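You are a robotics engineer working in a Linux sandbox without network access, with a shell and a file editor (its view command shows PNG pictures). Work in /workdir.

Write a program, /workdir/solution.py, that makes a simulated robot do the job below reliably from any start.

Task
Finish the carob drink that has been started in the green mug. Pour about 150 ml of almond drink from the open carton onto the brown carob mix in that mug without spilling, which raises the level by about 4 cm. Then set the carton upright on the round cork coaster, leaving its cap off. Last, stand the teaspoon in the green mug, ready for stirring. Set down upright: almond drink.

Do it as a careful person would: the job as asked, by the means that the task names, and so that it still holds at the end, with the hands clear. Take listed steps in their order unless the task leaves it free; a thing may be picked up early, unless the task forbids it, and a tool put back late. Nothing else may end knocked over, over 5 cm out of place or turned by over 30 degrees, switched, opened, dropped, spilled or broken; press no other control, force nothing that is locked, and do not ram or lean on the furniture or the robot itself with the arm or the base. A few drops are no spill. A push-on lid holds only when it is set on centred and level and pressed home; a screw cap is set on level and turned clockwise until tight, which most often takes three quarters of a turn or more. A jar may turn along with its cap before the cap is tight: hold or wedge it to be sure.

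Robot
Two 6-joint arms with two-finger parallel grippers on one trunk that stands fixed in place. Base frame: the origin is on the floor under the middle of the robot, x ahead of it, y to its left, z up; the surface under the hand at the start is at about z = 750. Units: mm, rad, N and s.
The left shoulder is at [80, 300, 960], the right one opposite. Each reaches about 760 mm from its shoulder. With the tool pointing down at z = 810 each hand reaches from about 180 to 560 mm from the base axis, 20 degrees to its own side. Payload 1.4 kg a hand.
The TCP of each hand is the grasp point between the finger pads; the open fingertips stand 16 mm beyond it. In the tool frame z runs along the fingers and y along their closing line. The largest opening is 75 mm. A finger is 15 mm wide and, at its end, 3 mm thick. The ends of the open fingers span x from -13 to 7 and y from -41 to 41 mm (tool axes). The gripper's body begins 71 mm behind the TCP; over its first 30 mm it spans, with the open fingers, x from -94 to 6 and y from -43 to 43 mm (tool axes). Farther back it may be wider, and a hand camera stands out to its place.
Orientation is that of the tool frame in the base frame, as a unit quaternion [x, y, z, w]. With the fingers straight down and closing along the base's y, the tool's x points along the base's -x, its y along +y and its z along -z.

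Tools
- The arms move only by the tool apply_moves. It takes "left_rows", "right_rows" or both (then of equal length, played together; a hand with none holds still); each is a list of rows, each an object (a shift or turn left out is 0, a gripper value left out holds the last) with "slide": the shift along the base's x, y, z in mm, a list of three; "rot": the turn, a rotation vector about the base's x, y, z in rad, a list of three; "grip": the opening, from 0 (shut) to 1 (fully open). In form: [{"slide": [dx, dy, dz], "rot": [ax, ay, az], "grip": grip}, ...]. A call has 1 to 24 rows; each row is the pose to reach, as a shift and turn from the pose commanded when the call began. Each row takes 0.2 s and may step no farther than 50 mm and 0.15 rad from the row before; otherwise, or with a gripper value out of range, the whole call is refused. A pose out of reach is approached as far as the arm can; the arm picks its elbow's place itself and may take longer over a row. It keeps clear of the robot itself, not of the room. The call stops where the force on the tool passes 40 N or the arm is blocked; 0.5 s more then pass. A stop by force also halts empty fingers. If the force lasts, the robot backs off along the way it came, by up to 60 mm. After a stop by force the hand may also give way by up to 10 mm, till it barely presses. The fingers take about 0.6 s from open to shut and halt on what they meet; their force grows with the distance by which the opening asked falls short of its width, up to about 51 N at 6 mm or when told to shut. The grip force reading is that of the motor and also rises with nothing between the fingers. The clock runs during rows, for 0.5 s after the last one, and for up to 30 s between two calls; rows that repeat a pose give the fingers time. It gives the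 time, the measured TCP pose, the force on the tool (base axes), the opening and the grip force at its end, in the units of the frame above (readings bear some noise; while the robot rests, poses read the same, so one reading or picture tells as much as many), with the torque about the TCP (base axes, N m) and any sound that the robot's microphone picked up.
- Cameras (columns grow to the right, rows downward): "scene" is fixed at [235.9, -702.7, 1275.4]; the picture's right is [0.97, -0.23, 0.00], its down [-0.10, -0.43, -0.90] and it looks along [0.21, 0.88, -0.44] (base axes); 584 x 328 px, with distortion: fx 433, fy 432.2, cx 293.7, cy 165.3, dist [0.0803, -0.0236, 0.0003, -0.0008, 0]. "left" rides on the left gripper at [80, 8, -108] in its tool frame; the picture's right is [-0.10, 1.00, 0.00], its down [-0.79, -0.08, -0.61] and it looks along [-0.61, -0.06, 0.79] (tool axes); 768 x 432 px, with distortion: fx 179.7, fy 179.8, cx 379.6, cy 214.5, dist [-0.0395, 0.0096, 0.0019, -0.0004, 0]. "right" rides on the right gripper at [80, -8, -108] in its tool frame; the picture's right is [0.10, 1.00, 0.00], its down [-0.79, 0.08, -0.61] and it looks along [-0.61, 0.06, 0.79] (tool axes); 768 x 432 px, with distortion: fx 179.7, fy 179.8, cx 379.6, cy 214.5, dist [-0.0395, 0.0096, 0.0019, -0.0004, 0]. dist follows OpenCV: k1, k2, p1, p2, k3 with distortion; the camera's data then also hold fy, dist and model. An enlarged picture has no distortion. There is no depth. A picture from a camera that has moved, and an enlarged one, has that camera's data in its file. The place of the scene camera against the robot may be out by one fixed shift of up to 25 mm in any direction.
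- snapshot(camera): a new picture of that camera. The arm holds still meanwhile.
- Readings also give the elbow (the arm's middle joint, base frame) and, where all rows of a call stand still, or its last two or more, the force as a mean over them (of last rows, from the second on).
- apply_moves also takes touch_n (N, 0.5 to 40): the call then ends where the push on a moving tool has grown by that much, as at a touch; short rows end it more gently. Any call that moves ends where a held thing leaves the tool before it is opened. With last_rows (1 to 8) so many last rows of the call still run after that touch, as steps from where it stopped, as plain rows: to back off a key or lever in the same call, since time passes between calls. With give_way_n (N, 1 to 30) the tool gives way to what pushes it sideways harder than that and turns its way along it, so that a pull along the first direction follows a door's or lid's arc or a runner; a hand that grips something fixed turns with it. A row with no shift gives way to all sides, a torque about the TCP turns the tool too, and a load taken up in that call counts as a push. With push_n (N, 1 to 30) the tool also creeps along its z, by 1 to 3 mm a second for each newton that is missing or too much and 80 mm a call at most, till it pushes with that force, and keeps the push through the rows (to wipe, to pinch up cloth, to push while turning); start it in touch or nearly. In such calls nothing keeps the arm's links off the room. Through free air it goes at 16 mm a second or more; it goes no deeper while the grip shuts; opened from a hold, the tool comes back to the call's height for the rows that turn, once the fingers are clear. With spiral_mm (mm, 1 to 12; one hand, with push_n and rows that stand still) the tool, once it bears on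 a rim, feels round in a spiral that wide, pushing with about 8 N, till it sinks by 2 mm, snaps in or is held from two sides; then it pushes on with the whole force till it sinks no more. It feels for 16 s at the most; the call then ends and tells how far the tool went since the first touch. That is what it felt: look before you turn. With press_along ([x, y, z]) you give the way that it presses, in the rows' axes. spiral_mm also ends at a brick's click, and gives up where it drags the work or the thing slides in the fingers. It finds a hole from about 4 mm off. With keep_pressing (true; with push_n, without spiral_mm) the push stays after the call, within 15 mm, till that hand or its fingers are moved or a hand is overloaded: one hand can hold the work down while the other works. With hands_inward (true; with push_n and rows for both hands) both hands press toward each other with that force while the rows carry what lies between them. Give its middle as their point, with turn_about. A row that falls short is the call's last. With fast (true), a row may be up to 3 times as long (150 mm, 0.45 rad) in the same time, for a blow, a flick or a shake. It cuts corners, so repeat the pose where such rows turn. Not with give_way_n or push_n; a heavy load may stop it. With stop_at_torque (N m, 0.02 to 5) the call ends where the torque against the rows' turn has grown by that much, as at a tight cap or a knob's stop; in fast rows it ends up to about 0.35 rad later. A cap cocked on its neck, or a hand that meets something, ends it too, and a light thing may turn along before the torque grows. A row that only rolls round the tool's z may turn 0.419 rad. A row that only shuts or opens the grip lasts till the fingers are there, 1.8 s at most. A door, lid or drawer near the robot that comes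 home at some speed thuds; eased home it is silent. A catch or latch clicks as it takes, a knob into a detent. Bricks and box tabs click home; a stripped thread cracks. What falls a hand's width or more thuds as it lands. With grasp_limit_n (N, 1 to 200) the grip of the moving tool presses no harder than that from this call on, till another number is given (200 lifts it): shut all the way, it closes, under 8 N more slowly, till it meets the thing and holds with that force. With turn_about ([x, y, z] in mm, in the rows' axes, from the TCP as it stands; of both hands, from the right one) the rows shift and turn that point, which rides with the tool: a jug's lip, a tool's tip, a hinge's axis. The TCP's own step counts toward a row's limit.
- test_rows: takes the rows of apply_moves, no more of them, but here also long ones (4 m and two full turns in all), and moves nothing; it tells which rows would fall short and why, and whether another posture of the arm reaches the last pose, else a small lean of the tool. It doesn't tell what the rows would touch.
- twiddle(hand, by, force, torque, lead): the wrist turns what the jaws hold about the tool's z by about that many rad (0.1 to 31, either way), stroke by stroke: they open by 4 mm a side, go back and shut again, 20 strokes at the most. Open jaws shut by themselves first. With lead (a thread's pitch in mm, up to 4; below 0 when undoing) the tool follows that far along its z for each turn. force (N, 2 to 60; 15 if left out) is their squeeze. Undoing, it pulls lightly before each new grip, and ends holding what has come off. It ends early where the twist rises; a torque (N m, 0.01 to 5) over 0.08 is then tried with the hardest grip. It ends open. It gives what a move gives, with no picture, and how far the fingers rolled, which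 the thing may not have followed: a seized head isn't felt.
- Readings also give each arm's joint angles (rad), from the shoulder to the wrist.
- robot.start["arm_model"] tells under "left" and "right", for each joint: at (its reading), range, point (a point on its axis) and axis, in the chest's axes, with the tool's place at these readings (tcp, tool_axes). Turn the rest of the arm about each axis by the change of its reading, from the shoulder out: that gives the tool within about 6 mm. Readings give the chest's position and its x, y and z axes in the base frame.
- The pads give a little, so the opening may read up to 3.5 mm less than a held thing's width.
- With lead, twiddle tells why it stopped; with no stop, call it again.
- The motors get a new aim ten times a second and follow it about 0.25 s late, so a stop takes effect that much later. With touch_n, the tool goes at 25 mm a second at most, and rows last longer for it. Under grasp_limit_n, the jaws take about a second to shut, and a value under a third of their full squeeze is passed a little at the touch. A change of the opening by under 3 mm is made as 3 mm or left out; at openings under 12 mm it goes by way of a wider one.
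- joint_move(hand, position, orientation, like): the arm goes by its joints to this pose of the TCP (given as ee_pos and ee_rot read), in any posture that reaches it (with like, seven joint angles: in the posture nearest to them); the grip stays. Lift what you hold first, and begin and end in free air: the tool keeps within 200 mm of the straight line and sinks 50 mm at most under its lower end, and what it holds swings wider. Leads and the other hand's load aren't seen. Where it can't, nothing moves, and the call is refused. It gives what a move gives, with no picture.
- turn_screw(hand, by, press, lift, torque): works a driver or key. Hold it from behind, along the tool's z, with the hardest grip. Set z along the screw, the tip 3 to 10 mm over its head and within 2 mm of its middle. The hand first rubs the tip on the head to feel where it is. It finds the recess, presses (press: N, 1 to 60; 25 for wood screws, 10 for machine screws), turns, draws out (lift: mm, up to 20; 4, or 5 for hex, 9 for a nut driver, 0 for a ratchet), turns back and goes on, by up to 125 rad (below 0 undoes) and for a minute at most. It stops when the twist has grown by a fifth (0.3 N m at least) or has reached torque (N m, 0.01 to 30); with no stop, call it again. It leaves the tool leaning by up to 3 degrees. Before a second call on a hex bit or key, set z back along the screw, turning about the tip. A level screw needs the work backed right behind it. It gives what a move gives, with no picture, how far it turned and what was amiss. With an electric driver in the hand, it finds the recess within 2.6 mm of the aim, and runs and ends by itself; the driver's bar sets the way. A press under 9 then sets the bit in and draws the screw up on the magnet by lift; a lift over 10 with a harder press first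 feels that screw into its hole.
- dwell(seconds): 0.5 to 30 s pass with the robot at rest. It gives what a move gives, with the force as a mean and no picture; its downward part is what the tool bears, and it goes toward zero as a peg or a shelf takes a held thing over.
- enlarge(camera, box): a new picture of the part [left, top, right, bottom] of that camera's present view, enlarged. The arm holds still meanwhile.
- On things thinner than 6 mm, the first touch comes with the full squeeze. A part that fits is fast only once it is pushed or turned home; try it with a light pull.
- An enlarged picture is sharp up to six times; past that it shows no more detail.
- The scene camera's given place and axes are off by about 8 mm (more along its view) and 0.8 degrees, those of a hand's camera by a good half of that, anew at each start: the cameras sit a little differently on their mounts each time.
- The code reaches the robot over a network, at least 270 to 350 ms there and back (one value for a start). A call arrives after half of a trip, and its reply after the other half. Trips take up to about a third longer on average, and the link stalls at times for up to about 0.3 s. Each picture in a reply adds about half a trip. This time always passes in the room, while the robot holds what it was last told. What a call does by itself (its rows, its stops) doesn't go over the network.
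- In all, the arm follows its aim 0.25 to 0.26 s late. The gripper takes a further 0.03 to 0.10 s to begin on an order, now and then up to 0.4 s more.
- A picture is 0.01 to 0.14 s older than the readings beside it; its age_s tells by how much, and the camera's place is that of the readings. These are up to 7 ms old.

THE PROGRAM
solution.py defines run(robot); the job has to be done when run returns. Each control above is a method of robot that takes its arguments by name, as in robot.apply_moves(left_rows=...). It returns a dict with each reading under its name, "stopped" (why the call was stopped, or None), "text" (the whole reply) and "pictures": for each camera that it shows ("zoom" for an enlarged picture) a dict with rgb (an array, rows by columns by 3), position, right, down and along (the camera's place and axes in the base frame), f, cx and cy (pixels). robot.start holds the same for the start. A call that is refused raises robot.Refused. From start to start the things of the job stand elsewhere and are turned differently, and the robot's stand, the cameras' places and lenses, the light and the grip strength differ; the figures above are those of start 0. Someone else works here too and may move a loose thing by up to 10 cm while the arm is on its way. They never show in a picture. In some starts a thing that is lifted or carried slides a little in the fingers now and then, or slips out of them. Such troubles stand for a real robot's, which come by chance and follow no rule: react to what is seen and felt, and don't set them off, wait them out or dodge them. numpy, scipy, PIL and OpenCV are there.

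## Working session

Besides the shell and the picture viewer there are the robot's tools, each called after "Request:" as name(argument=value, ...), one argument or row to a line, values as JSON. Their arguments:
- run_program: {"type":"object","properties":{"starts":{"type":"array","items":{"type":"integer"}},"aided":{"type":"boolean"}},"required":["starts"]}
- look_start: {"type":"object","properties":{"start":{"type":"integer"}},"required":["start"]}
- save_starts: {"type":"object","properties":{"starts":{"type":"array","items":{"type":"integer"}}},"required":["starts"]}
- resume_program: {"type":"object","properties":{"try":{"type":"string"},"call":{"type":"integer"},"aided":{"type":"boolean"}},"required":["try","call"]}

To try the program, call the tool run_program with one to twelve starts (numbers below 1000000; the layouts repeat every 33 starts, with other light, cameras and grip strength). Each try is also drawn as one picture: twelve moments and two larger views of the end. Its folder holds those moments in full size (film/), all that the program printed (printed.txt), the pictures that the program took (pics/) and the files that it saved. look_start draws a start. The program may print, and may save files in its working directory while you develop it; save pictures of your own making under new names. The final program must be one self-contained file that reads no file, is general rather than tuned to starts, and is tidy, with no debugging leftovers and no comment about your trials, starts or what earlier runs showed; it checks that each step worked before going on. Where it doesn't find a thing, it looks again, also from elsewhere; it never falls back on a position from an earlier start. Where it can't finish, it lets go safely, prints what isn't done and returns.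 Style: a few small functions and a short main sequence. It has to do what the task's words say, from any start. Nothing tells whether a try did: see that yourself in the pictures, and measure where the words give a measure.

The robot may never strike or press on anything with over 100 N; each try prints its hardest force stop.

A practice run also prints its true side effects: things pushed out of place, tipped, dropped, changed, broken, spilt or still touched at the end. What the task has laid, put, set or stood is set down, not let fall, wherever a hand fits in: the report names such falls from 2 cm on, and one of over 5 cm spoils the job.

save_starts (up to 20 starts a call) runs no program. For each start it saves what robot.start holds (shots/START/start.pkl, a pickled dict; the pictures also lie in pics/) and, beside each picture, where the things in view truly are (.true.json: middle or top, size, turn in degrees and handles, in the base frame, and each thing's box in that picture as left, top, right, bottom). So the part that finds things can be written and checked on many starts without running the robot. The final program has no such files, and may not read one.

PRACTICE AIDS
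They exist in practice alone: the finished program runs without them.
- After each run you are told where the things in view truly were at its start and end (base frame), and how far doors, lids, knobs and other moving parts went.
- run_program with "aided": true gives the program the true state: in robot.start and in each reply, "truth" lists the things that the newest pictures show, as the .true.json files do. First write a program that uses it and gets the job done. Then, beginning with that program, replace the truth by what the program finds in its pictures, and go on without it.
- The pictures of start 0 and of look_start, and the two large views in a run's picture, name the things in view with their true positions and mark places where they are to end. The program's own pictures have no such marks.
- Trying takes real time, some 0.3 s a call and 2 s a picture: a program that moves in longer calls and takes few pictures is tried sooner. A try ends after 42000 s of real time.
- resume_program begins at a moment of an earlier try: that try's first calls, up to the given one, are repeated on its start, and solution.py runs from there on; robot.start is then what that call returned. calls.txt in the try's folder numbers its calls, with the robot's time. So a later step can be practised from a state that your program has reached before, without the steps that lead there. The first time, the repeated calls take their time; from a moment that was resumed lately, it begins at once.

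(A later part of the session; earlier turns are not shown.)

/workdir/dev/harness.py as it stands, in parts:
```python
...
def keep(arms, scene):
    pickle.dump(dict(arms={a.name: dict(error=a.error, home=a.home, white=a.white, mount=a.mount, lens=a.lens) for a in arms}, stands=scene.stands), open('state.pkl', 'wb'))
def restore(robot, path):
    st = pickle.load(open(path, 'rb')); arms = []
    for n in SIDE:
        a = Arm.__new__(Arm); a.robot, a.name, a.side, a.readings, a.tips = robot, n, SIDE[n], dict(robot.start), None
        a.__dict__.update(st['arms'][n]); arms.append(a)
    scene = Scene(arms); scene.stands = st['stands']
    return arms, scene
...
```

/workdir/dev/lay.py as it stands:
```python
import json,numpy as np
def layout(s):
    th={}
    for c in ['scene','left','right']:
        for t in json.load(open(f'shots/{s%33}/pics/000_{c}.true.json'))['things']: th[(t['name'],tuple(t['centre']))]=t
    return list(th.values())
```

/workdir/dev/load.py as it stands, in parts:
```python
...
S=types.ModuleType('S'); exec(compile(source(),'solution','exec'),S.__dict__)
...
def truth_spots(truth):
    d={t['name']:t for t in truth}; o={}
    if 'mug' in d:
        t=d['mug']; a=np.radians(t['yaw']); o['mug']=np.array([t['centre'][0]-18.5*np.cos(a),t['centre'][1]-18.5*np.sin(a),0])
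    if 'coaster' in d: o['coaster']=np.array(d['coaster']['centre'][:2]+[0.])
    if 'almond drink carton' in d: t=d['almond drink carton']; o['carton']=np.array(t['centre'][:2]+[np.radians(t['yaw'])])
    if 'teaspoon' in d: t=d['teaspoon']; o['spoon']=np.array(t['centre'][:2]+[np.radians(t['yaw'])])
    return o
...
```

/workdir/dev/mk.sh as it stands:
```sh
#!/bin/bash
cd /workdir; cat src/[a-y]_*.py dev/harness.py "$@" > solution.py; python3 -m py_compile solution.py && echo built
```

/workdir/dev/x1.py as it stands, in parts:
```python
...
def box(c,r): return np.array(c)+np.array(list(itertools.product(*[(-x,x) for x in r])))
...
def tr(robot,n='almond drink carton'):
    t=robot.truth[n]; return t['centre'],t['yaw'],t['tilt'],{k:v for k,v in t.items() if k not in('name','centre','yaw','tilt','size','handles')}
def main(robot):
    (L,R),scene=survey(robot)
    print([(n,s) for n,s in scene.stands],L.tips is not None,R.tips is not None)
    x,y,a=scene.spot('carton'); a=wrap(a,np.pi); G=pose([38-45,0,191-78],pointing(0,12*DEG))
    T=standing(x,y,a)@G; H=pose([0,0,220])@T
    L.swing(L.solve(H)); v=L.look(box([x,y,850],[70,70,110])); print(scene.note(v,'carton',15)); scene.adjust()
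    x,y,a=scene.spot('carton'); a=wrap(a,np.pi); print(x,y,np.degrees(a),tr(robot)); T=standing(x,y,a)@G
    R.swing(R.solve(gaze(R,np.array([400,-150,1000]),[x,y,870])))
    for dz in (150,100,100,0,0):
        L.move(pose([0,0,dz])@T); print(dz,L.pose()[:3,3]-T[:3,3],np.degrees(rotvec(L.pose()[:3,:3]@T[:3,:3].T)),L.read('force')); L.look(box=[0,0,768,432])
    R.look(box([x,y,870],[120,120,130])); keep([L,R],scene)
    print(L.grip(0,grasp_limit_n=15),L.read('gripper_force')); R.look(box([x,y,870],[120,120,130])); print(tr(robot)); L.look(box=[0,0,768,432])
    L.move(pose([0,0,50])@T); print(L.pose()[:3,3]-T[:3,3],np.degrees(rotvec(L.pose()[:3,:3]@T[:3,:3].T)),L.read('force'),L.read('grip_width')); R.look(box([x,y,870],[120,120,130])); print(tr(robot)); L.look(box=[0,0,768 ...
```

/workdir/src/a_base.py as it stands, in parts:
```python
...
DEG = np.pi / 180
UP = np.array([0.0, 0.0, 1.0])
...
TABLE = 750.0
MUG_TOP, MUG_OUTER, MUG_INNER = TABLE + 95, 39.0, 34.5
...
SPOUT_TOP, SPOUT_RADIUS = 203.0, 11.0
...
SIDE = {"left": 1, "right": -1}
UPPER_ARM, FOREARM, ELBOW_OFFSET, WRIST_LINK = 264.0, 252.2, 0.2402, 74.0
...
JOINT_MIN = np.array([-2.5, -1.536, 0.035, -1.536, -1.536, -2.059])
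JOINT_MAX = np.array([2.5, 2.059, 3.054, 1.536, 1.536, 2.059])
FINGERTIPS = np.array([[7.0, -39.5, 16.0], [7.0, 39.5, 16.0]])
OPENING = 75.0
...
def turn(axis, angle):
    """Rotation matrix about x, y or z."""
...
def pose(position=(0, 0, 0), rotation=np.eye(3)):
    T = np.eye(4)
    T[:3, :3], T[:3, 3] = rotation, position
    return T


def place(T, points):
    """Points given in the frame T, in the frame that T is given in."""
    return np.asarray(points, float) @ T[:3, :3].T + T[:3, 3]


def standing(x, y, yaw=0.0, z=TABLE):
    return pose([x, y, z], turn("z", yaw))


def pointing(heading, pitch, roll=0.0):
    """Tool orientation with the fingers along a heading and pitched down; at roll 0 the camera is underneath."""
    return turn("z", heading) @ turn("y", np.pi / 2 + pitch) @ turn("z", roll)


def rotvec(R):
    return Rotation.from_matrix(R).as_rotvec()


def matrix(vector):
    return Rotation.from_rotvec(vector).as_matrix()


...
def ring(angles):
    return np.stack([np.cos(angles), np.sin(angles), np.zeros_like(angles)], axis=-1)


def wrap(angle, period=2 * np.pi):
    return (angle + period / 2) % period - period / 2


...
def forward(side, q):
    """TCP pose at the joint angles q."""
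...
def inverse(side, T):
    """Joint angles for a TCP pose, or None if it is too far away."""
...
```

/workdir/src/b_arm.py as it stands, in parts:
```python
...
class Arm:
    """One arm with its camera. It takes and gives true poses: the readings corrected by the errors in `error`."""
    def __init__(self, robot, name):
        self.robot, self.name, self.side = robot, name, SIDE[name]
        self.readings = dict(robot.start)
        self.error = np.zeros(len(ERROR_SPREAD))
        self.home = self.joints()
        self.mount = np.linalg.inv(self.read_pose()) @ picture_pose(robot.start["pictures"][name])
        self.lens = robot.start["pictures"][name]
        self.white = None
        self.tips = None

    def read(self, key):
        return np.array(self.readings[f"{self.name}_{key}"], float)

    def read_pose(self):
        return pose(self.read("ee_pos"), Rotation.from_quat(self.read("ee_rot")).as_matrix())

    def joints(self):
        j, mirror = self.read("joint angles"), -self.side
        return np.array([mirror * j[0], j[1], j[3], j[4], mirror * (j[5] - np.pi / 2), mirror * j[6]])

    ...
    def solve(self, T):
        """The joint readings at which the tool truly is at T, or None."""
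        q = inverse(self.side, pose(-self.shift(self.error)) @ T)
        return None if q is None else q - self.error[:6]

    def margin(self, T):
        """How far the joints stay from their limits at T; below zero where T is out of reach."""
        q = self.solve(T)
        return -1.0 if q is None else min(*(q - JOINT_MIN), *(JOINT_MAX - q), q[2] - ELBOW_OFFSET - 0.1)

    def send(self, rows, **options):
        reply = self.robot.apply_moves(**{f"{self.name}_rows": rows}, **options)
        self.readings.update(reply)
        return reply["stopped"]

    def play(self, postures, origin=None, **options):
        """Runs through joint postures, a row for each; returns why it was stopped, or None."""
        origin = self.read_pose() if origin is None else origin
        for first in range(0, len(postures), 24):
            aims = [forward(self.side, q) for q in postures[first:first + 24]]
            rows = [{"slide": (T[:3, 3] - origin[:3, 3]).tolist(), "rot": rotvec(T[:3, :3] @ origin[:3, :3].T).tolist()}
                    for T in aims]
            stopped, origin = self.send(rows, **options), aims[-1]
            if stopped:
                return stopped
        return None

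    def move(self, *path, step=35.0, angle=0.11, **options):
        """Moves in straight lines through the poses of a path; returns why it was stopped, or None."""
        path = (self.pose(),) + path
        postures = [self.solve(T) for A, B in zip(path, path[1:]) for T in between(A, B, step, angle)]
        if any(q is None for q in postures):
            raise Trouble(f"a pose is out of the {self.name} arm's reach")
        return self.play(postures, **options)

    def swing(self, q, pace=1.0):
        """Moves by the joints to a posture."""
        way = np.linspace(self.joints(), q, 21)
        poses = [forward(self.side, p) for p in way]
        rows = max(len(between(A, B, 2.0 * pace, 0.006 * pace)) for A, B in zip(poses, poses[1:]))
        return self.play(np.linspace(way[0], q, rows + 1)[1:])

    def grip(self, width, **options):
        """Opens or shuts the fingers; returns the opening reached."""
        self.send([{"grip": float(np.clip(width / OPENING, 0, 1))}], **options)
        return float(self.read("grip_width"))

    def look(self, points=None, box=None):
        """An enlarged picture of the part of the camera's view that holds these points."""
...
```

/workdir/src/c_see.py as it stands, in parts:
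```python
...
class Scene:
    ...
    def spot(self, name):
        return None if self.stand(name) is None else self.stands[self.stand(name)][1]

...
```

View /workdir/dev/m.png

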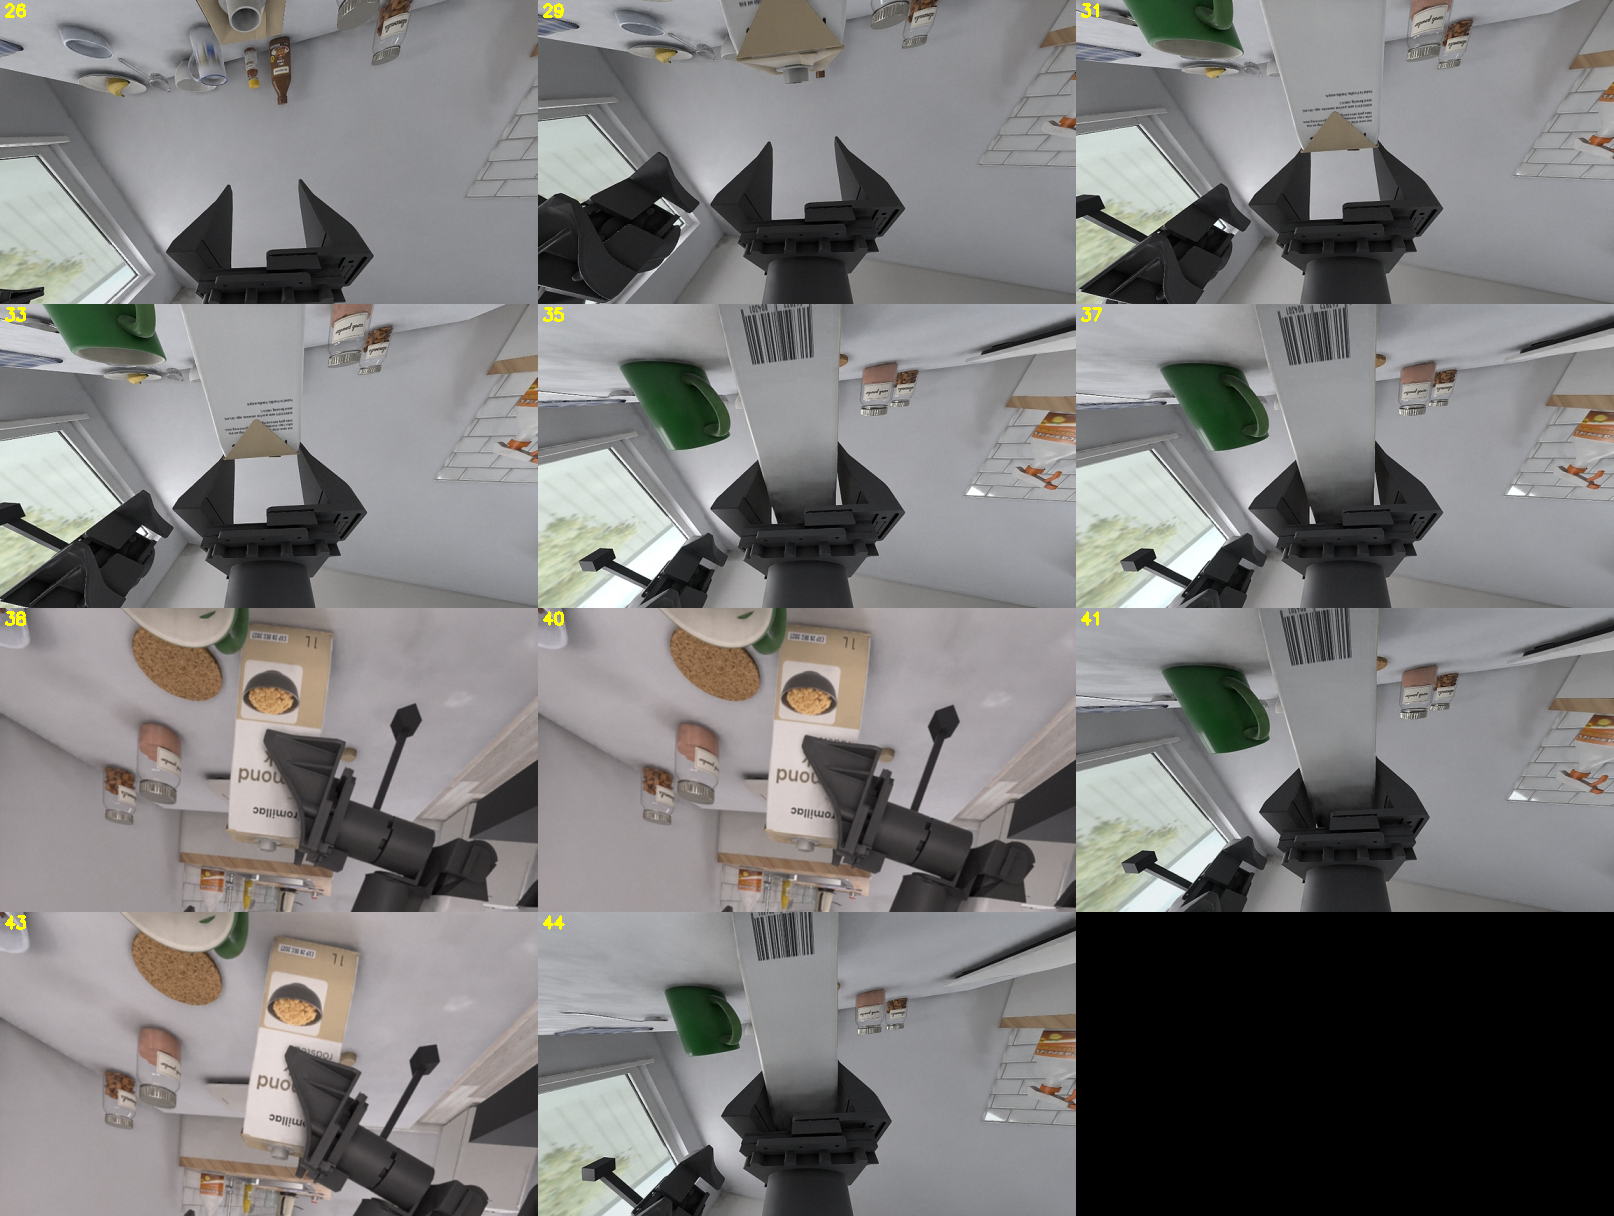

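```bash
cd /workdir; cat > dev/stiff.py <<'E'
from load import *
np.set_printoptions(precision=2,suppress=True,linewidth=200)
def jac(side,q):
    T=S.forward(side,q); J=np.zeros((6,6))
    for j in range(6):
        B=S.forward(side,q+1e-5*np.eye(6)[j]); J[:3,j]=(B[:3,3]-T[:3,3])/1e-5/1000; J[3:,j]=S.rotvec(B[:3,:3]@T[:3,:3].T)/1e-5
    return J
def track(log,h,cmd=None):
    a=S.Arm.__new__(S.Arm); a.name=h; a.side=S.SIDE[h]; a.readings=dict(log[0][2]); cmd=a.read_pose() if cmd is None else cmd; out=[]
    for i,(n,kw,r) in enumerate(log):
        if n=='apply_moves' and h+'_rows' in kw:
            row=kw[h+'_rows'][-1]; cmd=S.pose(cmd[:3,3]+row.get('slide',[0,0,0]),S.matrix(row.get('rot',[0,0,0]))@cmd[:3,:3])
            a.readings.update(r); q=a.joints(); qc=S.inverse(a.side,cmd)
            out.append((i,q,qc,jac(a.side,q).T@np.r_[a.read('force'),a.read('wrist_torque')],a.read('force')))
    return out
if __name__=='__main__':
    log=pickle.load(open(sys.argv[1]+'/log.pkl','rb'))
    for h in sys.argv[2:]:
        for i,q,qc,tau,F in track(log,h): print(i,h[0],'q',q,'dq',None if qc is None else np.degrees(q-qc),'tau',tau)
E
python3 dev/stiff.py runs/007_start27 left right
```

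```text
1 l q [-0.   -0.09  1.61  1.06  0.    0.  ] dq [-0.12  0.33 -0.11  0.48  0.1   0.12] tau [ 0.35 -0.23 -1.19 -0.96 -0.19  0.11]
3 l q [ 0.39 -0.09  1.18  1.4  -0.01 -0.01] dq [-0.5  -0.24 -0.12  0.1  -0.43 -0.21] tau [-0.05  0.63  1.4   0.97  0.02  0.01]
15 l q [-0.13 -0.07  1.17  1.4  -0.19  0.3 ] dq [ 0.44  0.35 -0.86  0.08  0.32 -0.15] tau [-0.02 -0.01 -0.18 -0.19  0.01 -0.07]
18 l q [ 0.69 -0.12  0.99  1.38  1.09 -1.39] dq [-0.87 -0.05  0.66 -0.3  -1.02 -0.1 ] tau [ 0.15  0.36 -0.1  -0.24 -0.1  -0.05]
20 l q [-0.28 -0.31  1.29  1.11  0.25 -1.5 ] dq [-0.17  0.05 -0.38  0.78 -0.14 -0.08] tau [ 0.2  -0.8  -1.62 -1.1   0.07 -0.13]
22 l q [-0.59 -0.18  1.13  1.3  -0.8   0.96] dq [ 0.15  0.01 -0.25 -0.22  0.57 -0.25] tau [-0.08 -0.1  -0.38 -0.34  0.05 -0.05]
25 l q [-0.33 -0.29  2.25 -0.21 -0.15 -0.06] dq [-0.41  0.5  -0.48  0.59 -0.54  0.35] tau [-0.68 -0.41 -1.14 -0.53  0.26  0.02]
28 l q [-0.33 -0.2   2.48 -0.56 -0.14 -0.07] dq [-0.41 -0.14 -0.75  0.52 -0.64  0.11] tau [-0.02 -1.15 -1.43 -0.66  0.   -0.02]
30 l q [-0.33 -0.03  2.6  -0.84 -0.13 -0.07] dq [-0.46 -0.43 -0.36 -0.02 -0.3   0.06] tau [-0.92 -1.51 -1.52 -0.78  0.33 -0.12]
32 l q [-0.32 -0.02  2.6  -0.84 -0.13 -0.07] dq [-0.32 -0.08 -0.16 -0.61 -0.27 -0.07] tau [-0.5  -0.67 -0.43 -0.29  0.17 -0.09]
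34 l q [-0.32  0.49  2.68 -1.42 -0.13 -0.07] dq [-0.01  0.85 -0.23 -1.14 -0.12 -0.24] tau [-0.18 -1.   -0.42 -0.47  0.04 -0.05]
36 l q [-0.32  0.48  2.68 -1.41 -0.13 -0.07] dq [ 0.36  1.58 -0.32 -1.17  0.16  0.  ] tau [-0.41  1.36  0.66  0.7   0.14 -0.12]
39 l q [-0.32  0.47  2.68 -1.4  -0.13 -0.07] dq [ 0.24  1.13 -0.32 -0.65  0.39  0.  ] tau [ 0.06 -0.2  -0.34 -0.15 -0.03 -0.12]
42 l q [-0.32  0.24  2.68 -0.99 -0.12 -0.07] dq [ 0.59  3.47  0.58  6.5   0.87 -0.12] tau [ 0.05  3.64  1.76  1.52  0.12 -0.07]
2 r q [ 0.   -0.08  1.6   1.06  0.   -0.01] dq [-0.06  0.68 -0.61  0.63  0.01 -0.29] tau [ 0.36 -0.51 -1.06 -0.58 -0.16  0.01]
4 r q [ 0.4   0.04  1.09  1.38 -0.19  0.3 ] dq [-0.75 -0.31  0.48 -0.59  0.11 -0.65] tau [-0.06  0.62  1.48  1.12  0.22 -0.18]
7 r q [ 0.95 -0.05  0.92  1.4   0.77 -0.79] dq [-0.08 -0.16  1.03 -0.03 -0.51  0.3 ] tau [-0.68  1.01  1.43  0.8  -0.29  0.24]
9 r q [ 0.47 -0.11  0.93  1.36 -0.27  1.59] dq [ 0.12 -0.03  0.49 -0.25  0.22 -0.32] tau [-0.08  1.25  1.89  1.34  0.29 -0.33]
11 r q [-0.    0.08  0.96  1.2  -0.84  1.51] dq [-0.03 -0.76  0.79 -0.17  0.41  0.01] tau [-0.14 -0.72 -0.66 -0.17 -0.11  0.23]
14 r q [-0.2  -0.06  1.15  1.4  -0.    0.01] dq [-0.3   0.51 -0.58 -0.33 -0.48  0.12] tau [ 0.34  0.07  0.3   0.2  -0.2   0.14]
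27 r q [ 0.48  0.08  1.85  0.23 -0.7  -0.48] dq [ 0.03 -0.45 -0.8   0.75  0.66  0.5 ] tau [ 0.22  0.27  1.2   0.79 -0.11  0.17]
```

```bash
cd /workdir; python3 - <<'E'
s=open('src/b_arm.py').read()
s=s.replace('''        self.tips = None
''','''        self.tips = None
        self.load, self.load_point = 0.0, np.zeros(3)
''')
old=s[s.index('    def play(self'):s.index('    def move(self')]
new='''    def aim(self, q, load):
        """The posture to ask for so that the soft joints come to rest at q under a load (N)."""
        if not load:
            return q
        heights = [place(forward(self.side, q + nudge), self.load_point)[2] for nudge in np.eye(7, 6) * 1e-4]
        return q + load * SOFTNESS * (np.array(heights[:6]) - heights[6]) / 1e-4

    def play(self, postures, load=None, **options):
        """Runs through joint postures, a row for each, going over to a new load; returns why it stopped, or None."""
        origin = forward(self.side, self.aim(self.joints(), self.load))
        loads = np.linspace(self.load, self.load if load is None else load, len(postures) + 1)[1:]
        aims = [forward(self.side, self.aim(q, weight)) for q, weight in zip(postures, loads)]
        self.load = loads[-1]
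        for first in range(0, len(aims), 24):
            rows = [{"slide": (T[:3, 3] - origin[:3, 3]).tolist(), "rot": rotvec(T[:3, :3] @ origin[:3, :3].T).tolist()}
                    for T in aims[first:first + 24]]
            stopped, origin = self.send(rows, **options), aims[first:first + 24][-1]
            if stopped:
                return stopped
        return None

'''
s=s.replace(old,new); open('src/b_arm.py','w').write(s)
s=open('src/a_base.py').read()
s=s.replace("FINGERTIPS =","SOFTNESS = 1e-3 / np.array([80, 80, 80, 19, 19, 19])  # rad for each N mm\nFINGERTIPS =")
open('src/a_base.py','w').write(s)
s=open('dev/harness.py').read()
s=s.replace("a.__dict__.update(st['arms'][n]); arms","a.load, a.load_point = 0.0, np.zeros(3); a.__dict__.update(st['arms'][n]); arms").replace("lens=a.lens)","lens=a.lens, load=a.load, load_point=a.load_point)")
open('dev/harness.py','w').write(s)
s=open('dev/x1.py').read(); open('dev/xlib.py','w').write(s[:s.index('def main')])
E
cat > dev/x2.py <<'E'
def main(robot):
    (L,R),scene=restore(robot,'/workdir/runs/007_start27/state.pkl')
    print(L.grip(0,grasp_limit_n=200),L.read('gripper_force'))
    x,y,a=scene.spot('carton'); C=standing(x,y,wrap(a,np.pi)); T=L.pose(); G=np.linalg.inv(C)@T; q0=L.joints()
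    L.load_point=place(np.linalg.inv(G),[0,0,75])
    R.swing(np.array([0,-0.08,1.18,1.4,0,0]))
    for W in (4,6,8,10,12):
        L.play([q0,q0],load=W); d=L.pose()[:3,3]-T[:3,3]; print(W,d,np.degrees(L.joints()-q0),L.read('force'))
        if d[2]>4: break
    def rep(C):
        E=L.pose()@np.linalg.inv(G); L.look(box=[0,0,768,432]); t=tr(robot)
        print('err',E[:3,3]-C[:3,3],np.degrees(rotvec(E[:3,:3]@C[:3,:3].T)),'F',L.read('force'),L.read('grip_width'),'| truth-est',t[0]-place(E,[0,0,101.5]),t[1],t[2])
    for p,yaw,roll in [((x,y,880),-10,0),((x,y,880),-10,0),((550,250,900),0,0),((600,150,880),-20,0),((500,150,900),-60,0),((500,150,900),-60,25),((480,300,900),40,-25),((450,200,950),-10,30),((450,200,950),-10,0),((620,300,870),0,0),((x,y,880),-10,0)]:
        C=pose(p,turn('z',yaw*DEG))@pose([0,0,100],turn('x',roll*DEG))@pose([0,0,-100])
        if L.margin(C@G)<0.05: print('skip',p); continue
        L.move(C@G,step=25,angle=0.08); rep(C)
    keep([L,R],scene); pickle.dump(G,open('G.pkl','wb'))
E
dev/mk.sh dev/xlib.py dev/x2.py
```

```text
built
```

Request:
resume_program(
  try="runs/007_start27",
  call=39,
  aided=true,
)

```text
start 27: the program ran to its end; ended at 116 s after 29 calls; force stops 0; side effects: almond carton broken; almond carton is still touched; picture: runs/008_start27/film.png
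truly, at the start (base frame, mm): almond drink carton middle [476.0, 183.0, 851.0], turned -10.0 degrees; mug middle [503.0, 33.0, 797.0], turned 102.0 degrees; coaster middle [609.0, 192.0, 753.0], turned 27.0 degrees; teaspoon middle [526.0, -219.0, 757.0], turned 7.0 degrees; lid middle [400.0, 370.0, 755.0], turned -90.0 degrees; kitchen scale tare button middle [522.0, 491.0, 769.0], slid to -0.0 (shut 0.0, open 2.0); lid middle [724.0, 325.0, 849.0], turned -75.0 degrees; napkin middle [611.0, -526.0, 752.0], its own corners [[539.0, -441.0, 751.0], [536.0, -453.0, 752.0], [544.0, -450.0, 753.0], [546.0, -449.0, 755.0]], 27% lying open; carob jar middle [724.0, 325.0, 801.0], turned -75.0 degrees; small dish middle [724.0, -295.0, 763.0], turned -90.0 degrees; kitchen scale middle [605.0, 550.0, 759.0], turned -87.0 degrees; small dish middle [764.0, 90.0, 763.0], turned -90.0 degrees
truly, at the end (base frame, mm): almond drink carton middle [477.0, 181.0, 971.0], turned -11.0 degrees; mug middle [503.0, 33.0, 797.0], turned 102.0 degrees; coaster middle [609.0, 192.0, 753.0], turned 27.0 degrees; teaspoon middle [526.0, -219.0, 757.0], turned 7.0 degrees; lid middle [400.0, 370.0, 755.0], turned -90.0 degrees; lid middle [724.0, 325.0, 849.0], turned -75.0 degrees; carob jar middle [724.0, 325.0, 801.0], turned -75.0 degrees; small dish middle [764.0, 90.0, 763.0], turned -90.0 degrees; kitchen scale tare button middle [522.0, 491.0, 769.0], slid to -0.0 (shut 0.0, open 2.0); kitchen scale middle [605.0, 550.0, 759.0], turned -87.0 degrees
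truly, parts that move: kitchen scale tare button slides from 0 (shut) to 2 (open) mm: -0 at the start, -0 to -0 on the way, -0 at the end; syrup bottle flip lid turns from 0 (shut) to 150 (open) degrees: -0 at the start, -0 to -0 on the way, -0 at the end
!! 1 heard crack
49.3 47.9
4 [0.1 0.8 1.4] [ 0.1 -0.7  0.   0.9  0.  -0.1] [-0.4  0.2 -2.8]
6 [-0.3 -0.6  1.4] [-0.1 -0.7  0.   0.9 -0.1  0. ] [ 1.8 -0.7 -7.6]
8 [-0.2 -1.1  2.1] [-0.2 -0.7  0.   0.7 -0.2  0.1] [-0.8  1.5 -5.1]
10 [ 0.  -1.6  2.4] [-0.2 -0.7 -0.1  0.7 -0.1  0. ] [-2.4  0.7 -7.7]
!! 7 left hand out of reach, approached as far as the arm can row 2 (row 2: joint 4 at its end (1 is at the shoulder); short by 4.0 mm and 0.035 rad)
12 [ 1.7 -0.6  3.9] [-0.1 -0.8 -0.3  0.8 -0.3  0. ] [-1.7  0.4 -8.3]
err [-1.   1.   2.2] [ 0.  -0.  -0.1] F [  0.1   0.7 -12.7] 49.3 | truth-est [-6.4 -0.3 -0.7] -10.0 1
err [-0.5  1.2  2.7] [ 0.  -0.1 -0. ] F [-1.7  0.6 -8.1] 49.3 | truth-est [-6.6 -0.6 -1.2] -10.0 1
err [-0.3  0.3  4.8] [-0.  -1.  -0.1] F [-6.7  1.1 -8.4] 49.3 | truth-est [-7.9 -1.4 -0.3] 0.0 1
err [2.2 0.6 4.8] [ 0.2 -0.2  1. ] F [-9.4  3.3 -7.4] 49.3 | truth-est [-5.8  1.8 -1.3] -19.0 1
err [ -1.3   5.1 -22.6] [ 3.3  1.3 -0. ] F [  5.   -0.9 -10.2] 49.3 | truth-est [-4.   1.6 -1.7] -60.0 4
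err [2.5 2.3 8.7] [-0.1 -0.7  0.1] F [ 7.4  0.9 -6.3] 49.3 | truth-est [-5.   2.9 -1.7] -59.0 26
err [ 0.2 -3.6 -5.3] [-0.7 -1.4 -1.4] F [ -2.2  -0.2 -11. ] 49.3 | truth-est [-7.5 -2.7 -0.9] 38.0 26
err [-0.4  2.3  0.7] [ 0.1 -1.7  1.6] F [ 0.1  0.5 -8.7] 49.3 | truth-est [-8.3 -4.1 -0.6] -8.0 31
err [ 1.5 -0.5  3. ] [ 1.  -0.7 -0.9] F [  0.2   0.3 -10.6] 49.3 | truth-est [-9.3 -2.8 -1.5] -11.0 2
err [-0.2  0.1 11.4] [-0.  -0.2 -0.1] F [-10.6  -1.5  -6.5] 49.3 | truth-est [-7.5 -1.2 -0.9] 0.0 1
err [ 5.1 -3.6 -7.6] [-0.5  0.3 -0.4] F [ 8.2 -1.7 -7.4] 49.3 | truth-est [-7.1 -0.8 -2.9] -11.0 1
```

```bash
cd /workdir; cat > dev/stiff2.py <<'E'
from stiff import *
from scipy.optimize import least_squares
log=pickle.load(open('runs/008_start27/log.pkl','rb')); st=pickle.load(open('runs/008_start27/state.pkl','rb')); c0=st['arms']['left']['load_point']; print(c0)
a=S.Arm.__new__(S.Arm); a.name='left'; a.side=1; a.readings=dict(log[7][2]); T7=a.read_pose()
rows=[];Q=[]
for n,kw,r in log[8:]:
    if n=='apply_moves' and 'left_rows' in kw: rows.append(kw['left_rows'][-1]); a.readings.update(r); Q.append(a.joints())
def res(x,show=False):
    cmd=S.pose(T7[:3,3]+x[:3],S.matrix(x[3:6])@T7[:3,:3]); out=[]
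    for row,q in zip(rows,Q):
        cmd=S.pose(cmd[:3,3]+row['slide'],S.matrix(row['rot'])@cmd[:3,:3]); qc=S.inverse(1,cmd)
        h=[S.place(S.forward(1,q+n),c0+[x[11],0,0])[2] for n in np.eye(7,6)*1e-4]; g=(np.array(h[:6])-h[6])/1e-4/1000
        e=np.degrees(qc-q-np.r_[0,x[6:11]]*g); out.append(e)
        if show: print(q,'lever',g,'dq',np.degrees(qc-q),'res',e)
    return np.r_[np.ravel(out),x[11]/30]
r=least_squares(res,np.r_[0,0,50,0,-.15,0,.12,.12,.5,.5,.5,0],x_scale='jac'); res(r.x,True); print(r.x,'W/kp',r.x[6:11],np.sqrt(np.diag(np.linalg.inv(r.jac.T@r.jac)))[6:]*0.5)
E
python3 dev/stiff2.py
```

```text
[32.69  0.11 14.85]
[-0.32 -0.14  2.53 -0.64 -0.13 -0.07] lever [ 0.   -0.41 -0.45 -0.24 -0.   -0.  ] dq [-0.09 -1.84 -3.41 -9.02 -0.27 -0.15] res [-0.09 -0.17  0.17  0.13 -0.12  0.02]
[-0.32 -0.14  2.53 -0.64 -0.13 -0.07] lever [ 0.   -0.41 -0.45 -0.24 -0.   -0.  ] dq [-0.27 -1.15 -3.38 -9.59 -0.45 -0.27] res [-0.27  0.52  0.2  -0.43 -0.3  -0.1 ]
[-0.14  0.03  2.28 -0.58 -0.12 -0.07] lever [ 0.   -0.47 -0.46 -0.24 -0.   -0.  ] dq [-0.4  -1.28 -4.31 -8.08 -0.68 -0.41] res [-0.4   0.62 -0.64  1.16 -0.54 -0.24]
[-0.24  0.32  2.   -0.57  0.1  -0.02] lever [ 0.   -0.54 -0.46 -0.24  0.   -0.  ] dq [-0.01 -1.76 -4.15 -8.03  0.82  0.38] res [-0.01  0.43 -0.5   1.13  0.66  0.5 ]
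[-0.04  0.17  2.1  -0.25  0.96  0.38] lever [ 0.   -0.42 -0.38 -0.15  0.06  0.  ] dq [-0.03 -2.72 -3.25 -5.66  2.61  0.56] res [-0.03 -1.01 -0.25  0.15 -0.08  0.55]
[-0.08  0.03  2.27 -0.47  0.86  0.64] lever [ 0.   -0.43 -0.43 -0.2   0.03  0.03] dq [-0.46 -2.24 -2.78 -8.35  1.06  1.67] res [-0.46 -0.48  0.63 -0.5  -0.21  0.11]
[-0.26 -0.13  2.51 -0.57 -0.8  -0.71] lever [ 0.   -0.39 -0.43 -0.22 -0.02 -0.04] dq [-0.53 -1.9  -3.75 -7.9  -1.92 -1.81] res [-0.53 -0.3  -0.33  0.42 -0.89  0.05]
[-0.5  -0.35  2.46 -0.4  -0.45  0.41] lever [ 0.   -0.36 -0.45 -0.21 -0.02  0.03] dq [ 0.09 -1.64 -4.08 -7.7   0.13  1.57] res [ 0.09 -0.17 -0.46  0.51  0.83 -0.1 ]
[-0.31 -0.41  2.42 -0.26 -0.11 -0.05] lever [ 0.   -0.38 -0.49 -0.24 -0.   -0.  ] dq [ 0.44 -1.72 -3.72 -9.36  0.79 -0.61] res [ 0.44 -0.18  0.16 -0.16  0.91 -0.51]
[ 0.01  0.31  2.03 -0.59  0.03 -0.04] lever [ 0.   -0.54 -0.46 -0.24  0.   -0.  ] dq [ -0.1   -1.55  -3.72 -10.42   0.24  -0.47] res [-0.1   0.63 -0.07 -1.23  0.18 -0.32]
[-0.32 -0.08  2.52 -0.68 -0.12 -0.08] lever [ 0.   -0.42 -0.44 -0.24 -0.   -0.  ] dq [  0.16  -2.01  -2.43 -10.26  -0.14  -0.3 ] res [ 0.16 -0.31  1.09 -1.12 -0.01 -0.09]
[25.12 -7.81 64.51 -0.07 -0.22  0.    0.07  0.14  0.67  0.81  0.87 -3.3 ] W/kp [0.07 0.14 0.67 0.81 0.87] [ 0.02  0.03  0.06  0.14  0.22 12.48]
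```

```bash
cd /workdir; sed -i 's/np.array(\[80, 80, 80, 19, 19, 19\])/np.array([80, 90, 65, 11, 10, 10])/' src/a_base.py
python3 - <<'E'
s=open('/workdir/src/b_arm.py').read()
old=s[s.index('    def margin(self'):s.index('    def send(self')]
new='''    def margin(self, T, load=0.0):
        """How far the joints stay from their limits at T under a load; below zero where T is out of reach."""
        q = self.solve(T)
        if q is None:
            return -1.0
        both = np.array([q, self.aim(q, load)])
        return min((both - JOINT_MIN).min(), (JOINT_MAX - both).min(), both[:, 2].min() - ELBOW_OFFSET - 0.15)

'''
open('/workdir/src/b_arm.py','w').write(s.replace(old,new))
E
cat >> dev/xlib.py <<'E'
def lattice(xs,ys,zs): return np.array(list(itertools.product(xs,ys,zs)),float)
CARTON_POINTS=lattice(np.linspace(-45,45,7),[-30,30],np.linspace(0,191,14))
HAND_POINTS=np.vstack([lattice(np.linspace(-94,10,7),[-58,58],[-58]),lattice(np.linspace(-94,6,5),[-45,45],[-75,-100]),lattice([-40,7],[-45,45],[-20]),lattice([65,95],[-10,25],[-122,-94])])
def pour_pose(mug,G,heading,gamma,tilt,back=15,gap=12):
    u=np.array([np.cos(gamma),-np.sin(gamma),0]); R=turn('z',heading)@matrix(np.cross(UP,u)*tilt)
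    lip=np.r_[mug[:2],0]-back*turn('z',heading)@u
    C=pose(lip-R@(u*SPOUT_RADIUS+SPOUT_TOP*UP),R)
    P=np.vstack([place(C,CARTON_POINTS),place(C@G,HAND_POINTS)])
    r=np.linalg.norm(P[:,:2]-mug[:2],axis=1)
    floor=np.interp(r,[50,62,88,100],[MUG_TOP+gap,MUG_TOP+gap-8,MUG_TOP+gap-12,TABLE+35])
    return pose([0,0,(floor-P[:,2]).max()])@C
def watch(arm,target,azim,dist=340,elev=56):
    best=None
    for da,de,dd,tilt,pan in itertools.product((0,-20,20,-40,40,-60,60),(0,-5,6),(0,-40,40),(0.3,0.55,0.75),(0,-0.5,0.5)):
        e=(elev+de)*DEG; eye=target+(dist+dd)*(np.cos(e)*ring(np.array(azim+da*DEG))+np.sin(e)*UP)
        R=pointing(azim+da*DEG+np.pi,e)@turn('x',pan)@turn('y',-(0.66-tilt)*-1)
        T=pose(eye-R@arm.mount[:3,3],R); m=arm.margin(T)
        c=abs(da)/40+abs(de)/10+abs(dd)/80+abs(pan)+abs(tilt-0.55)-4*min(m,0.2)
        if m>0.05 and (best is None or c<best[0]): best=(c,T,(da,de,dd,tilt,pan,m))
    return best
E
cat > dev/t.py <<'E'
from load import *
exec(open('dev/xlib.py').read(),S.__dict__)
from S_ import * if False else None
E
cat > dev/t.py <<'E'
from load import *
exec(open('dev/xlib.py').read(),S.__dict__); globals().update({k:v for k,v in S.__dict__.items() if k[0]!='_'})
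np.set_printoptions(precision=2,suppress=True,linewidth=200)
st=pickle.load(open('shots/0/start.pkl','rb')); rb=types.SimpleNamespace(start=st); L=Arm(rb,'left'); R=Arm(rb,'right')
for th,d,dh in((12,38,78),(20,33,72),(26,30,66)):
  G=pose([d-45,0,191-dh],pointing(0,th*DEG)); L.load_point=place(np.linalg.inv(G),[0,0,90]); print('theta',th)
  for g in (90,75,60,45):
    print(' gamma',g,'lip over rim',[int(place(pour_pose(np.zeros(3),G,0,g*DEG,t*DEG),[11*np.cos(g*DEG),-11*np.sin(g*DEG),203])[2]-845) for t in(30,45,55,65,75,85,95)],end=' n headings: ')
    out=[]
    for s in range(33):
        m=truth_spots(layout(s))['mug']
        out.append(sum(all(L.margin(pour_pose(m,G,h*DEG,g*DEG,t*DEG)@G,9)>0.06 for t in(92,65,40)) for h in range(-120,80,10)))
    print(''.join('%x'%min(o,15) for o in out))
E
python3 dev/t.py
```

```text
theta 12
 gamma 90 lip over rim [160, 96, 83, 72, 60, 59, 60] n headings: 02c512109d6346c40614012ac0367410b
 gamma 75 lip over rim [168, 104, 81, 63, 47, 42, 41] n headings: 9bbcbab7bbcbcabb9bbb6babb9abbba4a
 gamma 60 lip over rim [194, 118, 89, 71, 58, 51, 48] n headings: 9a99a9a9aa9a9a99aaa9aa9a9aaaaaa99
 gamma 45 lip over rim [197, 131, 100, 77, 63, 56, 52] n headings: 9969999998999989a9a9aa985aa899998
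theta 20
 gamma 90 lip over rim [160, 96, 81, 68, 60, 59, 60] n headings: 02c511109c6336d406140119b0367410d
 gamma 75 lip over rim [168, 104, 81, 63, 47, 45, 50] n headings: 9aaaaaa7bbaaaaaaaaab5aaba8abbca5a
 gamma 60 lip over rim [194, 118, 89, 71, 58, 51, 48] n headings: a999aa9a999a99999999a999899999998
 gamma 45 lip over rim [197, 131, 100, 77, 63, 56, 52] n headings: 98588989878898799899a998499889997
theta 26
 gamma 90 lip over rim [160, 96, 74, 68, 60, 58, 61] n headings: 03b51010ac7325c40504000ab0368400c
 gamma 75 lip over rim [168, 104, 81, 63, 48, 47, 52] n headings: 7aaaaaa6aaaaaaaa7aaa59aa97aaaa94b
 gamma 60 lip over rim [194, 118, 89, 71, 58, 51, 48] n headings: 998999998899988998999998798889999
 gamma 45 lip over rim [197, 131, 100, 77, 63, 56, 52] n headings: 874898987688876888889887388878886
```

```bash
cd /workdir; cat > dev/x3.py <<'E'
def main(robot):
    (L,R),scene=restore(robot,'/workdir/runs/007_start27/state.pkl')
    x,y,a=scene.spot('carton'); C=standing(x,y,wrap(a,np.pi)); G=pose([33-45,0,191-72],pointing(0,20*DEG))
    R.swing(np.array([0,-0.08,1.18,1.4,0,0]))
    L.move(C@G); L.move(C@G)
    print(L.grip(0,grasp_limit_n=24),L.read('gripper_force'))
    T=L.pose(); G=np.linalg.inv(C)@T; q0=L.joints(); L.load_point=place(np.linalg.inv(G),[0,0,80])
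    for W in (3,5,6,7,8,9,10):
        L.play([q0,q0],load=W); d=L.pose()[:3,3]-T[:3,3]; print(W,d,np.degrees(L.joints()-q0))
        if d[2]>4: break
    mug=scene.spot('mug'); g=72*DEG
    h=max(np.arange(-120,80,5)*DEG,key=lambda h:min(L.margin(pour_pose(mug,G,h,g,t*DEG)@G,9) for t in(92,65,40)))
    print('heading',np.degrees(h))
    L.move(pose([0,0,130])@T,step=20)
    w=watch(R,np.r_[mug[:2],MUG_TOP-20],h-g-0.7); print(w[2]); R.swing(R.solve(w[1]))
    def rep(C):
        E=L.pose()@np.linalg.inv(G); R.look(box(np.r_[mug[:2],850],[55,55,75])); t=tr(robot); lip=[11*np.cos(g),-11*np.sin(g),203]
        print('lip err',place(E,lip)-place(C,lip),'tilt',np.degrees(np.arccos([C[2,2],E[2,2]])),L.read('grip_width'),'| truth-est',t[0]-place(E,[0,0,101.5]),t[1],t[2],tr(robot,'mug')[3])
    for t in (30,45,52,56,60,63,66,68,70,72,74,76,78,80,60,30):
        C=pour_pose(mug,G,h,g,t*DEG); L.move(C@G,step=15,angle=0.03 if t>50 else 0.08); rep(C)
        if t==45: keep([L,R],scene); pickle.dump((G,h),open('G.pkl','wb'))
    L.look(box=[0,0,768,432]); R.look(box(np.r_[mug[:2],830],[42,42,20]))
E
dev/mk.sh dev/xlib.py dev/x3.py
```

```text
built
```

Request:
resume_program(
  try="runs/007_start27",
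  call=36,
  aided=true,
)

```text
start 27: the program ran to its end; ended at 118 s after 47 calls; force stops 0; side effects: almond carton is still touched; picture: runs/009_start27/film.png
truly, at the start (base frame, mm): almond drink carton middle [476.0, 183.0, 851.0], turned -10.0 degrees; mug middle [503.0, 33.0, 797.0], turned 102.0 degrees; coaster middle [609.0, 192.0, 753.0], turned 27.0 degrees; teaspoon middle [526.0, -219.0, 757.0], turned 7.0 degrees; lid middle [400.0, 370.0, 755.0], turned -90.0 degrees; kitchen scale tare button middle [522.0, 491.0, 769.0], slid to -0.0 (shut 0.0, open 2.0); lid middle [724.0, 325.0, 849.0], turned -75.0 degrees; napkin middle [611.0, -526.0, 752.0], its own corners [[539.0, -441.0, 751.0], [536.0, -453.0, 752.0], [544.0, -450.0, 753.0], [546.0, -449.0, 755.0]], 27% lying open; carob jar middle [724.0, 325.0, 801.0], turned -75.0 degrees; small dish middle [724.0, -295.0, 763.0], turned -90.0 degrees; kitchen scale middle [605.0, 550.0, 759.0], turned -87.0 degrees; small dish middle [764.0, 90.0, 763.0], turned -90.0 degrees
truly, at the end (base frame, mm): almond drink carton middle [514.0, 86.0, 925.0], turned -31.0 degrees; mug middle [503.0, 33.0, 797.0], turned 102.0 degrees; coaster middle [609.0, 192.0, 753.0], turned 27.0 degrees; teaspoon middle [526.0, -219.0, 757.0], turned 7.0 degrees; small dish middle [764.0, 90.0, 763.0], turned -90.0 degrees; lid middle [724.0, 325.0, 849.0], turned -75.0 degrees; lid middle [400.0, 370.0, 755.0], turned -90.0 degrees; carob jar middle [724.0, 325.0, 801.0], turned -75.0 degrees; painted mug middle [839.0, -48.0, 801.0], turned -90.0 degrees; kitchen scale tare button middle [522.0, 491.0, 769.0], slid to -0.0 (shut 0.0, open 2.0)
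truly, parts that move: kitchen scale tare button slides from 0 (shut) to 2 (open) mm: -0 at the start, -0 to -0 on the way, -0 at the end
est [-3.8 -1.6 -1.7] -28.0 39 {'foot_top_z': [750.0, 845.0]}
!! 26 left hand out of reach, approached as far as the arm can row 1 (row 1: the arm would meet the other arm; short by 4.0 mm and 0.035 rad)
lip err [ 4.1 -1.1 73.2] tilt [66.  39.6] 58.7 | truth-est [-3.8 -2.6 -1.7] -28.0 39 {'foot_top_z': [750.0, 845.0]}
!! 28 left hand out of reach, approached as far as the arm can row 1 (row 1: the arm would meet the other arm; short by 4.0 mm and 0.035 rad)
lip err [ 4.1 -1.1 79.5] tilt [68.  39.6] 58.7 | truth-est [-3.8 -2.6 -1.7] -28.0 39 {'foot_top_z': [750.0, 845.0]}
!! 30 left hand out of reach, approached as far as the arm can row 1 (row 1: the arm would meet the other arm; short by 4.0 mm and 0.035 rad)
lip err [ 4.1 -1.1 81.6] tilt [70.  39.6] 58.7 | truth-est [-3.8 -2.6 -2.7] -28.0 39 {'foot_top_z': [750.0, 845.0]}
!! 32 left hand out of reach, approached as far as the arm can row 1 (row 1: the arm would meet the other arm; short by 4.0 mm and 0.035 rad)
lip err [ 4.1 -1.1 83.9] tilt [72.  39.6] 58.7 | truth-est [-3.8 -2.6 -2.7] -28.0 39 {'foot_top_z': [750.0, 845.0]}
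!! 34 left hand out of reach, approached as far as the arm can row 1 (row 1: the arm would meet the other arm; short by 4.0 mm and 0.035 rad)
lip err [ 4.1 -1.1 86.2] tilt [74.  39.6] 58.7 | truth-est [-3.8 -2.6 -2.7] -28.0 39 {'foot_top_z': [750.0, 845.0]}
!! 36 left hand out of reach, approached as far as the arm can row 2 (row 2: the arm would meet the other arm; short by 5.0 mm and 0.07 rad)
lip err [ 4.1 -1.1 87.9] tilt [76.  39.6] 58.7 | truth-est [-3.8 -2.6 -2.7] -28.0 39 {'foot_top_z': [750.0, 845.0]}
!! 38 left hand out of reach, approached as far as the arm can row 2 (row 2: the arm would meet the other arm; short by 6.0 mm and 0.07 rad)
lip err [ 4.1 -1.1 88.6] tilt [78.  39.6] 58.7 | truth-est [-3.8 -2.6 -2.7] -28.0 39 {'foot_top_z': [750.0, 845.0]}
!! 40 left hand out of reach, approached as far as the arm can row 1 (row 1: the arm would meet the other arm; short by 3.0 mm and 0.035 rad)
lip err [ 4.1 -1.1 89.3] tilt [80.  39.6] 58.7 | truth-est [-3.8 -2.6 -2.7] -28.0 39 {'foot_top_z': [750.0, 845.0]}
!! 42 left hand out of reach, approached as far as the arm can row 1 (row 1: the arm would meet the other arm; short by 5.0 mm and 0.035 rad)
lip err [ 4.1 -1.1 65.8] tilt [60.  39.6] 58.7 | truth-est [-3.8 -2.6 -2.7] -28.0 39 {'foot_top_z': [750.0, 845.0]}
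lip err [ -3.   -3.2 -12.4] tilt [30.  31.4] 58.7 | truth-est [-5.3 -3.7 -2.9] -31.0 31 {'foot_top_z': [750.0, 845.0]}
```

```bash
cd /workdir; head -24 runs/009_start27/printed.txt | cut -c1-200
```

```text
58.7 20.7
3 [-0.  -1.2  2. ] [-0.3 -0.5 -0.1  0.5 -0.3 -0.1]
5 [ 0.3 -1.3  2. ] [-0.2 -0.3 -0.1  0.3 -0.2 -0.2]
6 [ 0.7 -0.9  2.2] [-0.1 -0.3 -0.1  0.1 -0.1 -0.2]
7 [ 1.  -1.7  2.8] [ 0.  -0.3 -0.1 -0.1  0.5  0. ]
8 [ 1.4 -0.6  2. ] [ 0.2 -0.1 -0.1 -0.3  0.5  0. ]
!! 10 stopped stopped in row 2 (left hand): the arm was blocked; the commanded pose is now the measured one
9 [1.5 0.3 0.3] [ 0.1  0.2 -0.2 -0.2  0.1  0.1]
10 [1.3 0.3 0.9] [ 0.1  0.1 -0.1 -0.3  0.1  0. ]
heading -29.999999999999996
(0, 0, 0, 0.55, 0, np.float64(0.33172489799171756))
lip err [-2.9  0.6  7.3] tilt [30.  30.5] 58.7 | truth-est [-5.1 -1.5 -2.7] -28.0 30 {'foot_top_z': [750.0, 845.0]}
!! 16 left hand out of reach, approached as far as the arm can row 4 (row 4: the arm would meet the other arm; short by 13.0 mm and 0.052 rad)
lip err [ 4.1 -1.1 31.7] tilt [45.  39.5] 58.7 | truth-est [-2.8 -1.4 -2.1] -27.0 39 {'foot_top_z': [750.0, 845.0]}
!! 18 left hand out of reach, approached as far as the arm can row 1 (row 1: the arm would meet the other arm; short by 5.0 mm and 0.035 rad)
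lip err [ 4.1 -1.1 47.1] tilt [52.  39.6] 58.7 | truth-est [-2.8 -1.6 -1.7] -27.0 39 {'foot_top_z': [750.0, 845.0]}
!! 20 left hand out of reach, approached as far as the arm can row 1 (row 1: the arm would meet the other arm; short by 5.0 mm and 0.035 rad)
lip err [ 4.1 -1.1 54.7] tilt [56.  39.6] 58.7 | truth-est [-2.8 -1.6 -1.7] -27.0 39 {'foot_top_z': [750.0, 845.0]}
!! 22 left hand out of reach, approached as far as the arm can row 1 (row 1: the arm would meet the other arm; short by 5.0 mm and 0.035 rad)
lip err [ 4.1 -1.1 65.8] tilt [60.  39.6] 58.7 | truth-est [-3.8 -1.6 -1.7] -27.0 39 {'foot_top_z': [750.0, 845.0]}
!! 24 left hand out of reach, approached as far as the arm can row 1 (row 1: the arm would meet the other arm; short by 5.0 mm and 0.035 rad)
lip err [ 4.1 -1.1 69.4] tilt [63.  39.6] 58.7 | truth-est [-3.8 -1.6 -1.7] -28.0 39 {'foot_top_z': [750.0, 845.0]}
!! 26 left hand out of reach, approached as far as the arm can row 1 (row 1: the arm would meet the other arm; short by 4.0 mm and 0.035 rad)
lip err [ 4.1 -1.1 73.2] tilt [66.  39.6] 58.7 | truth-est [-3.8 -2.6 -1.7] -28.0 39 {'foot_top_z': [750.0, 845.0]}
```

View /workdir/runs/009_start27/film.png

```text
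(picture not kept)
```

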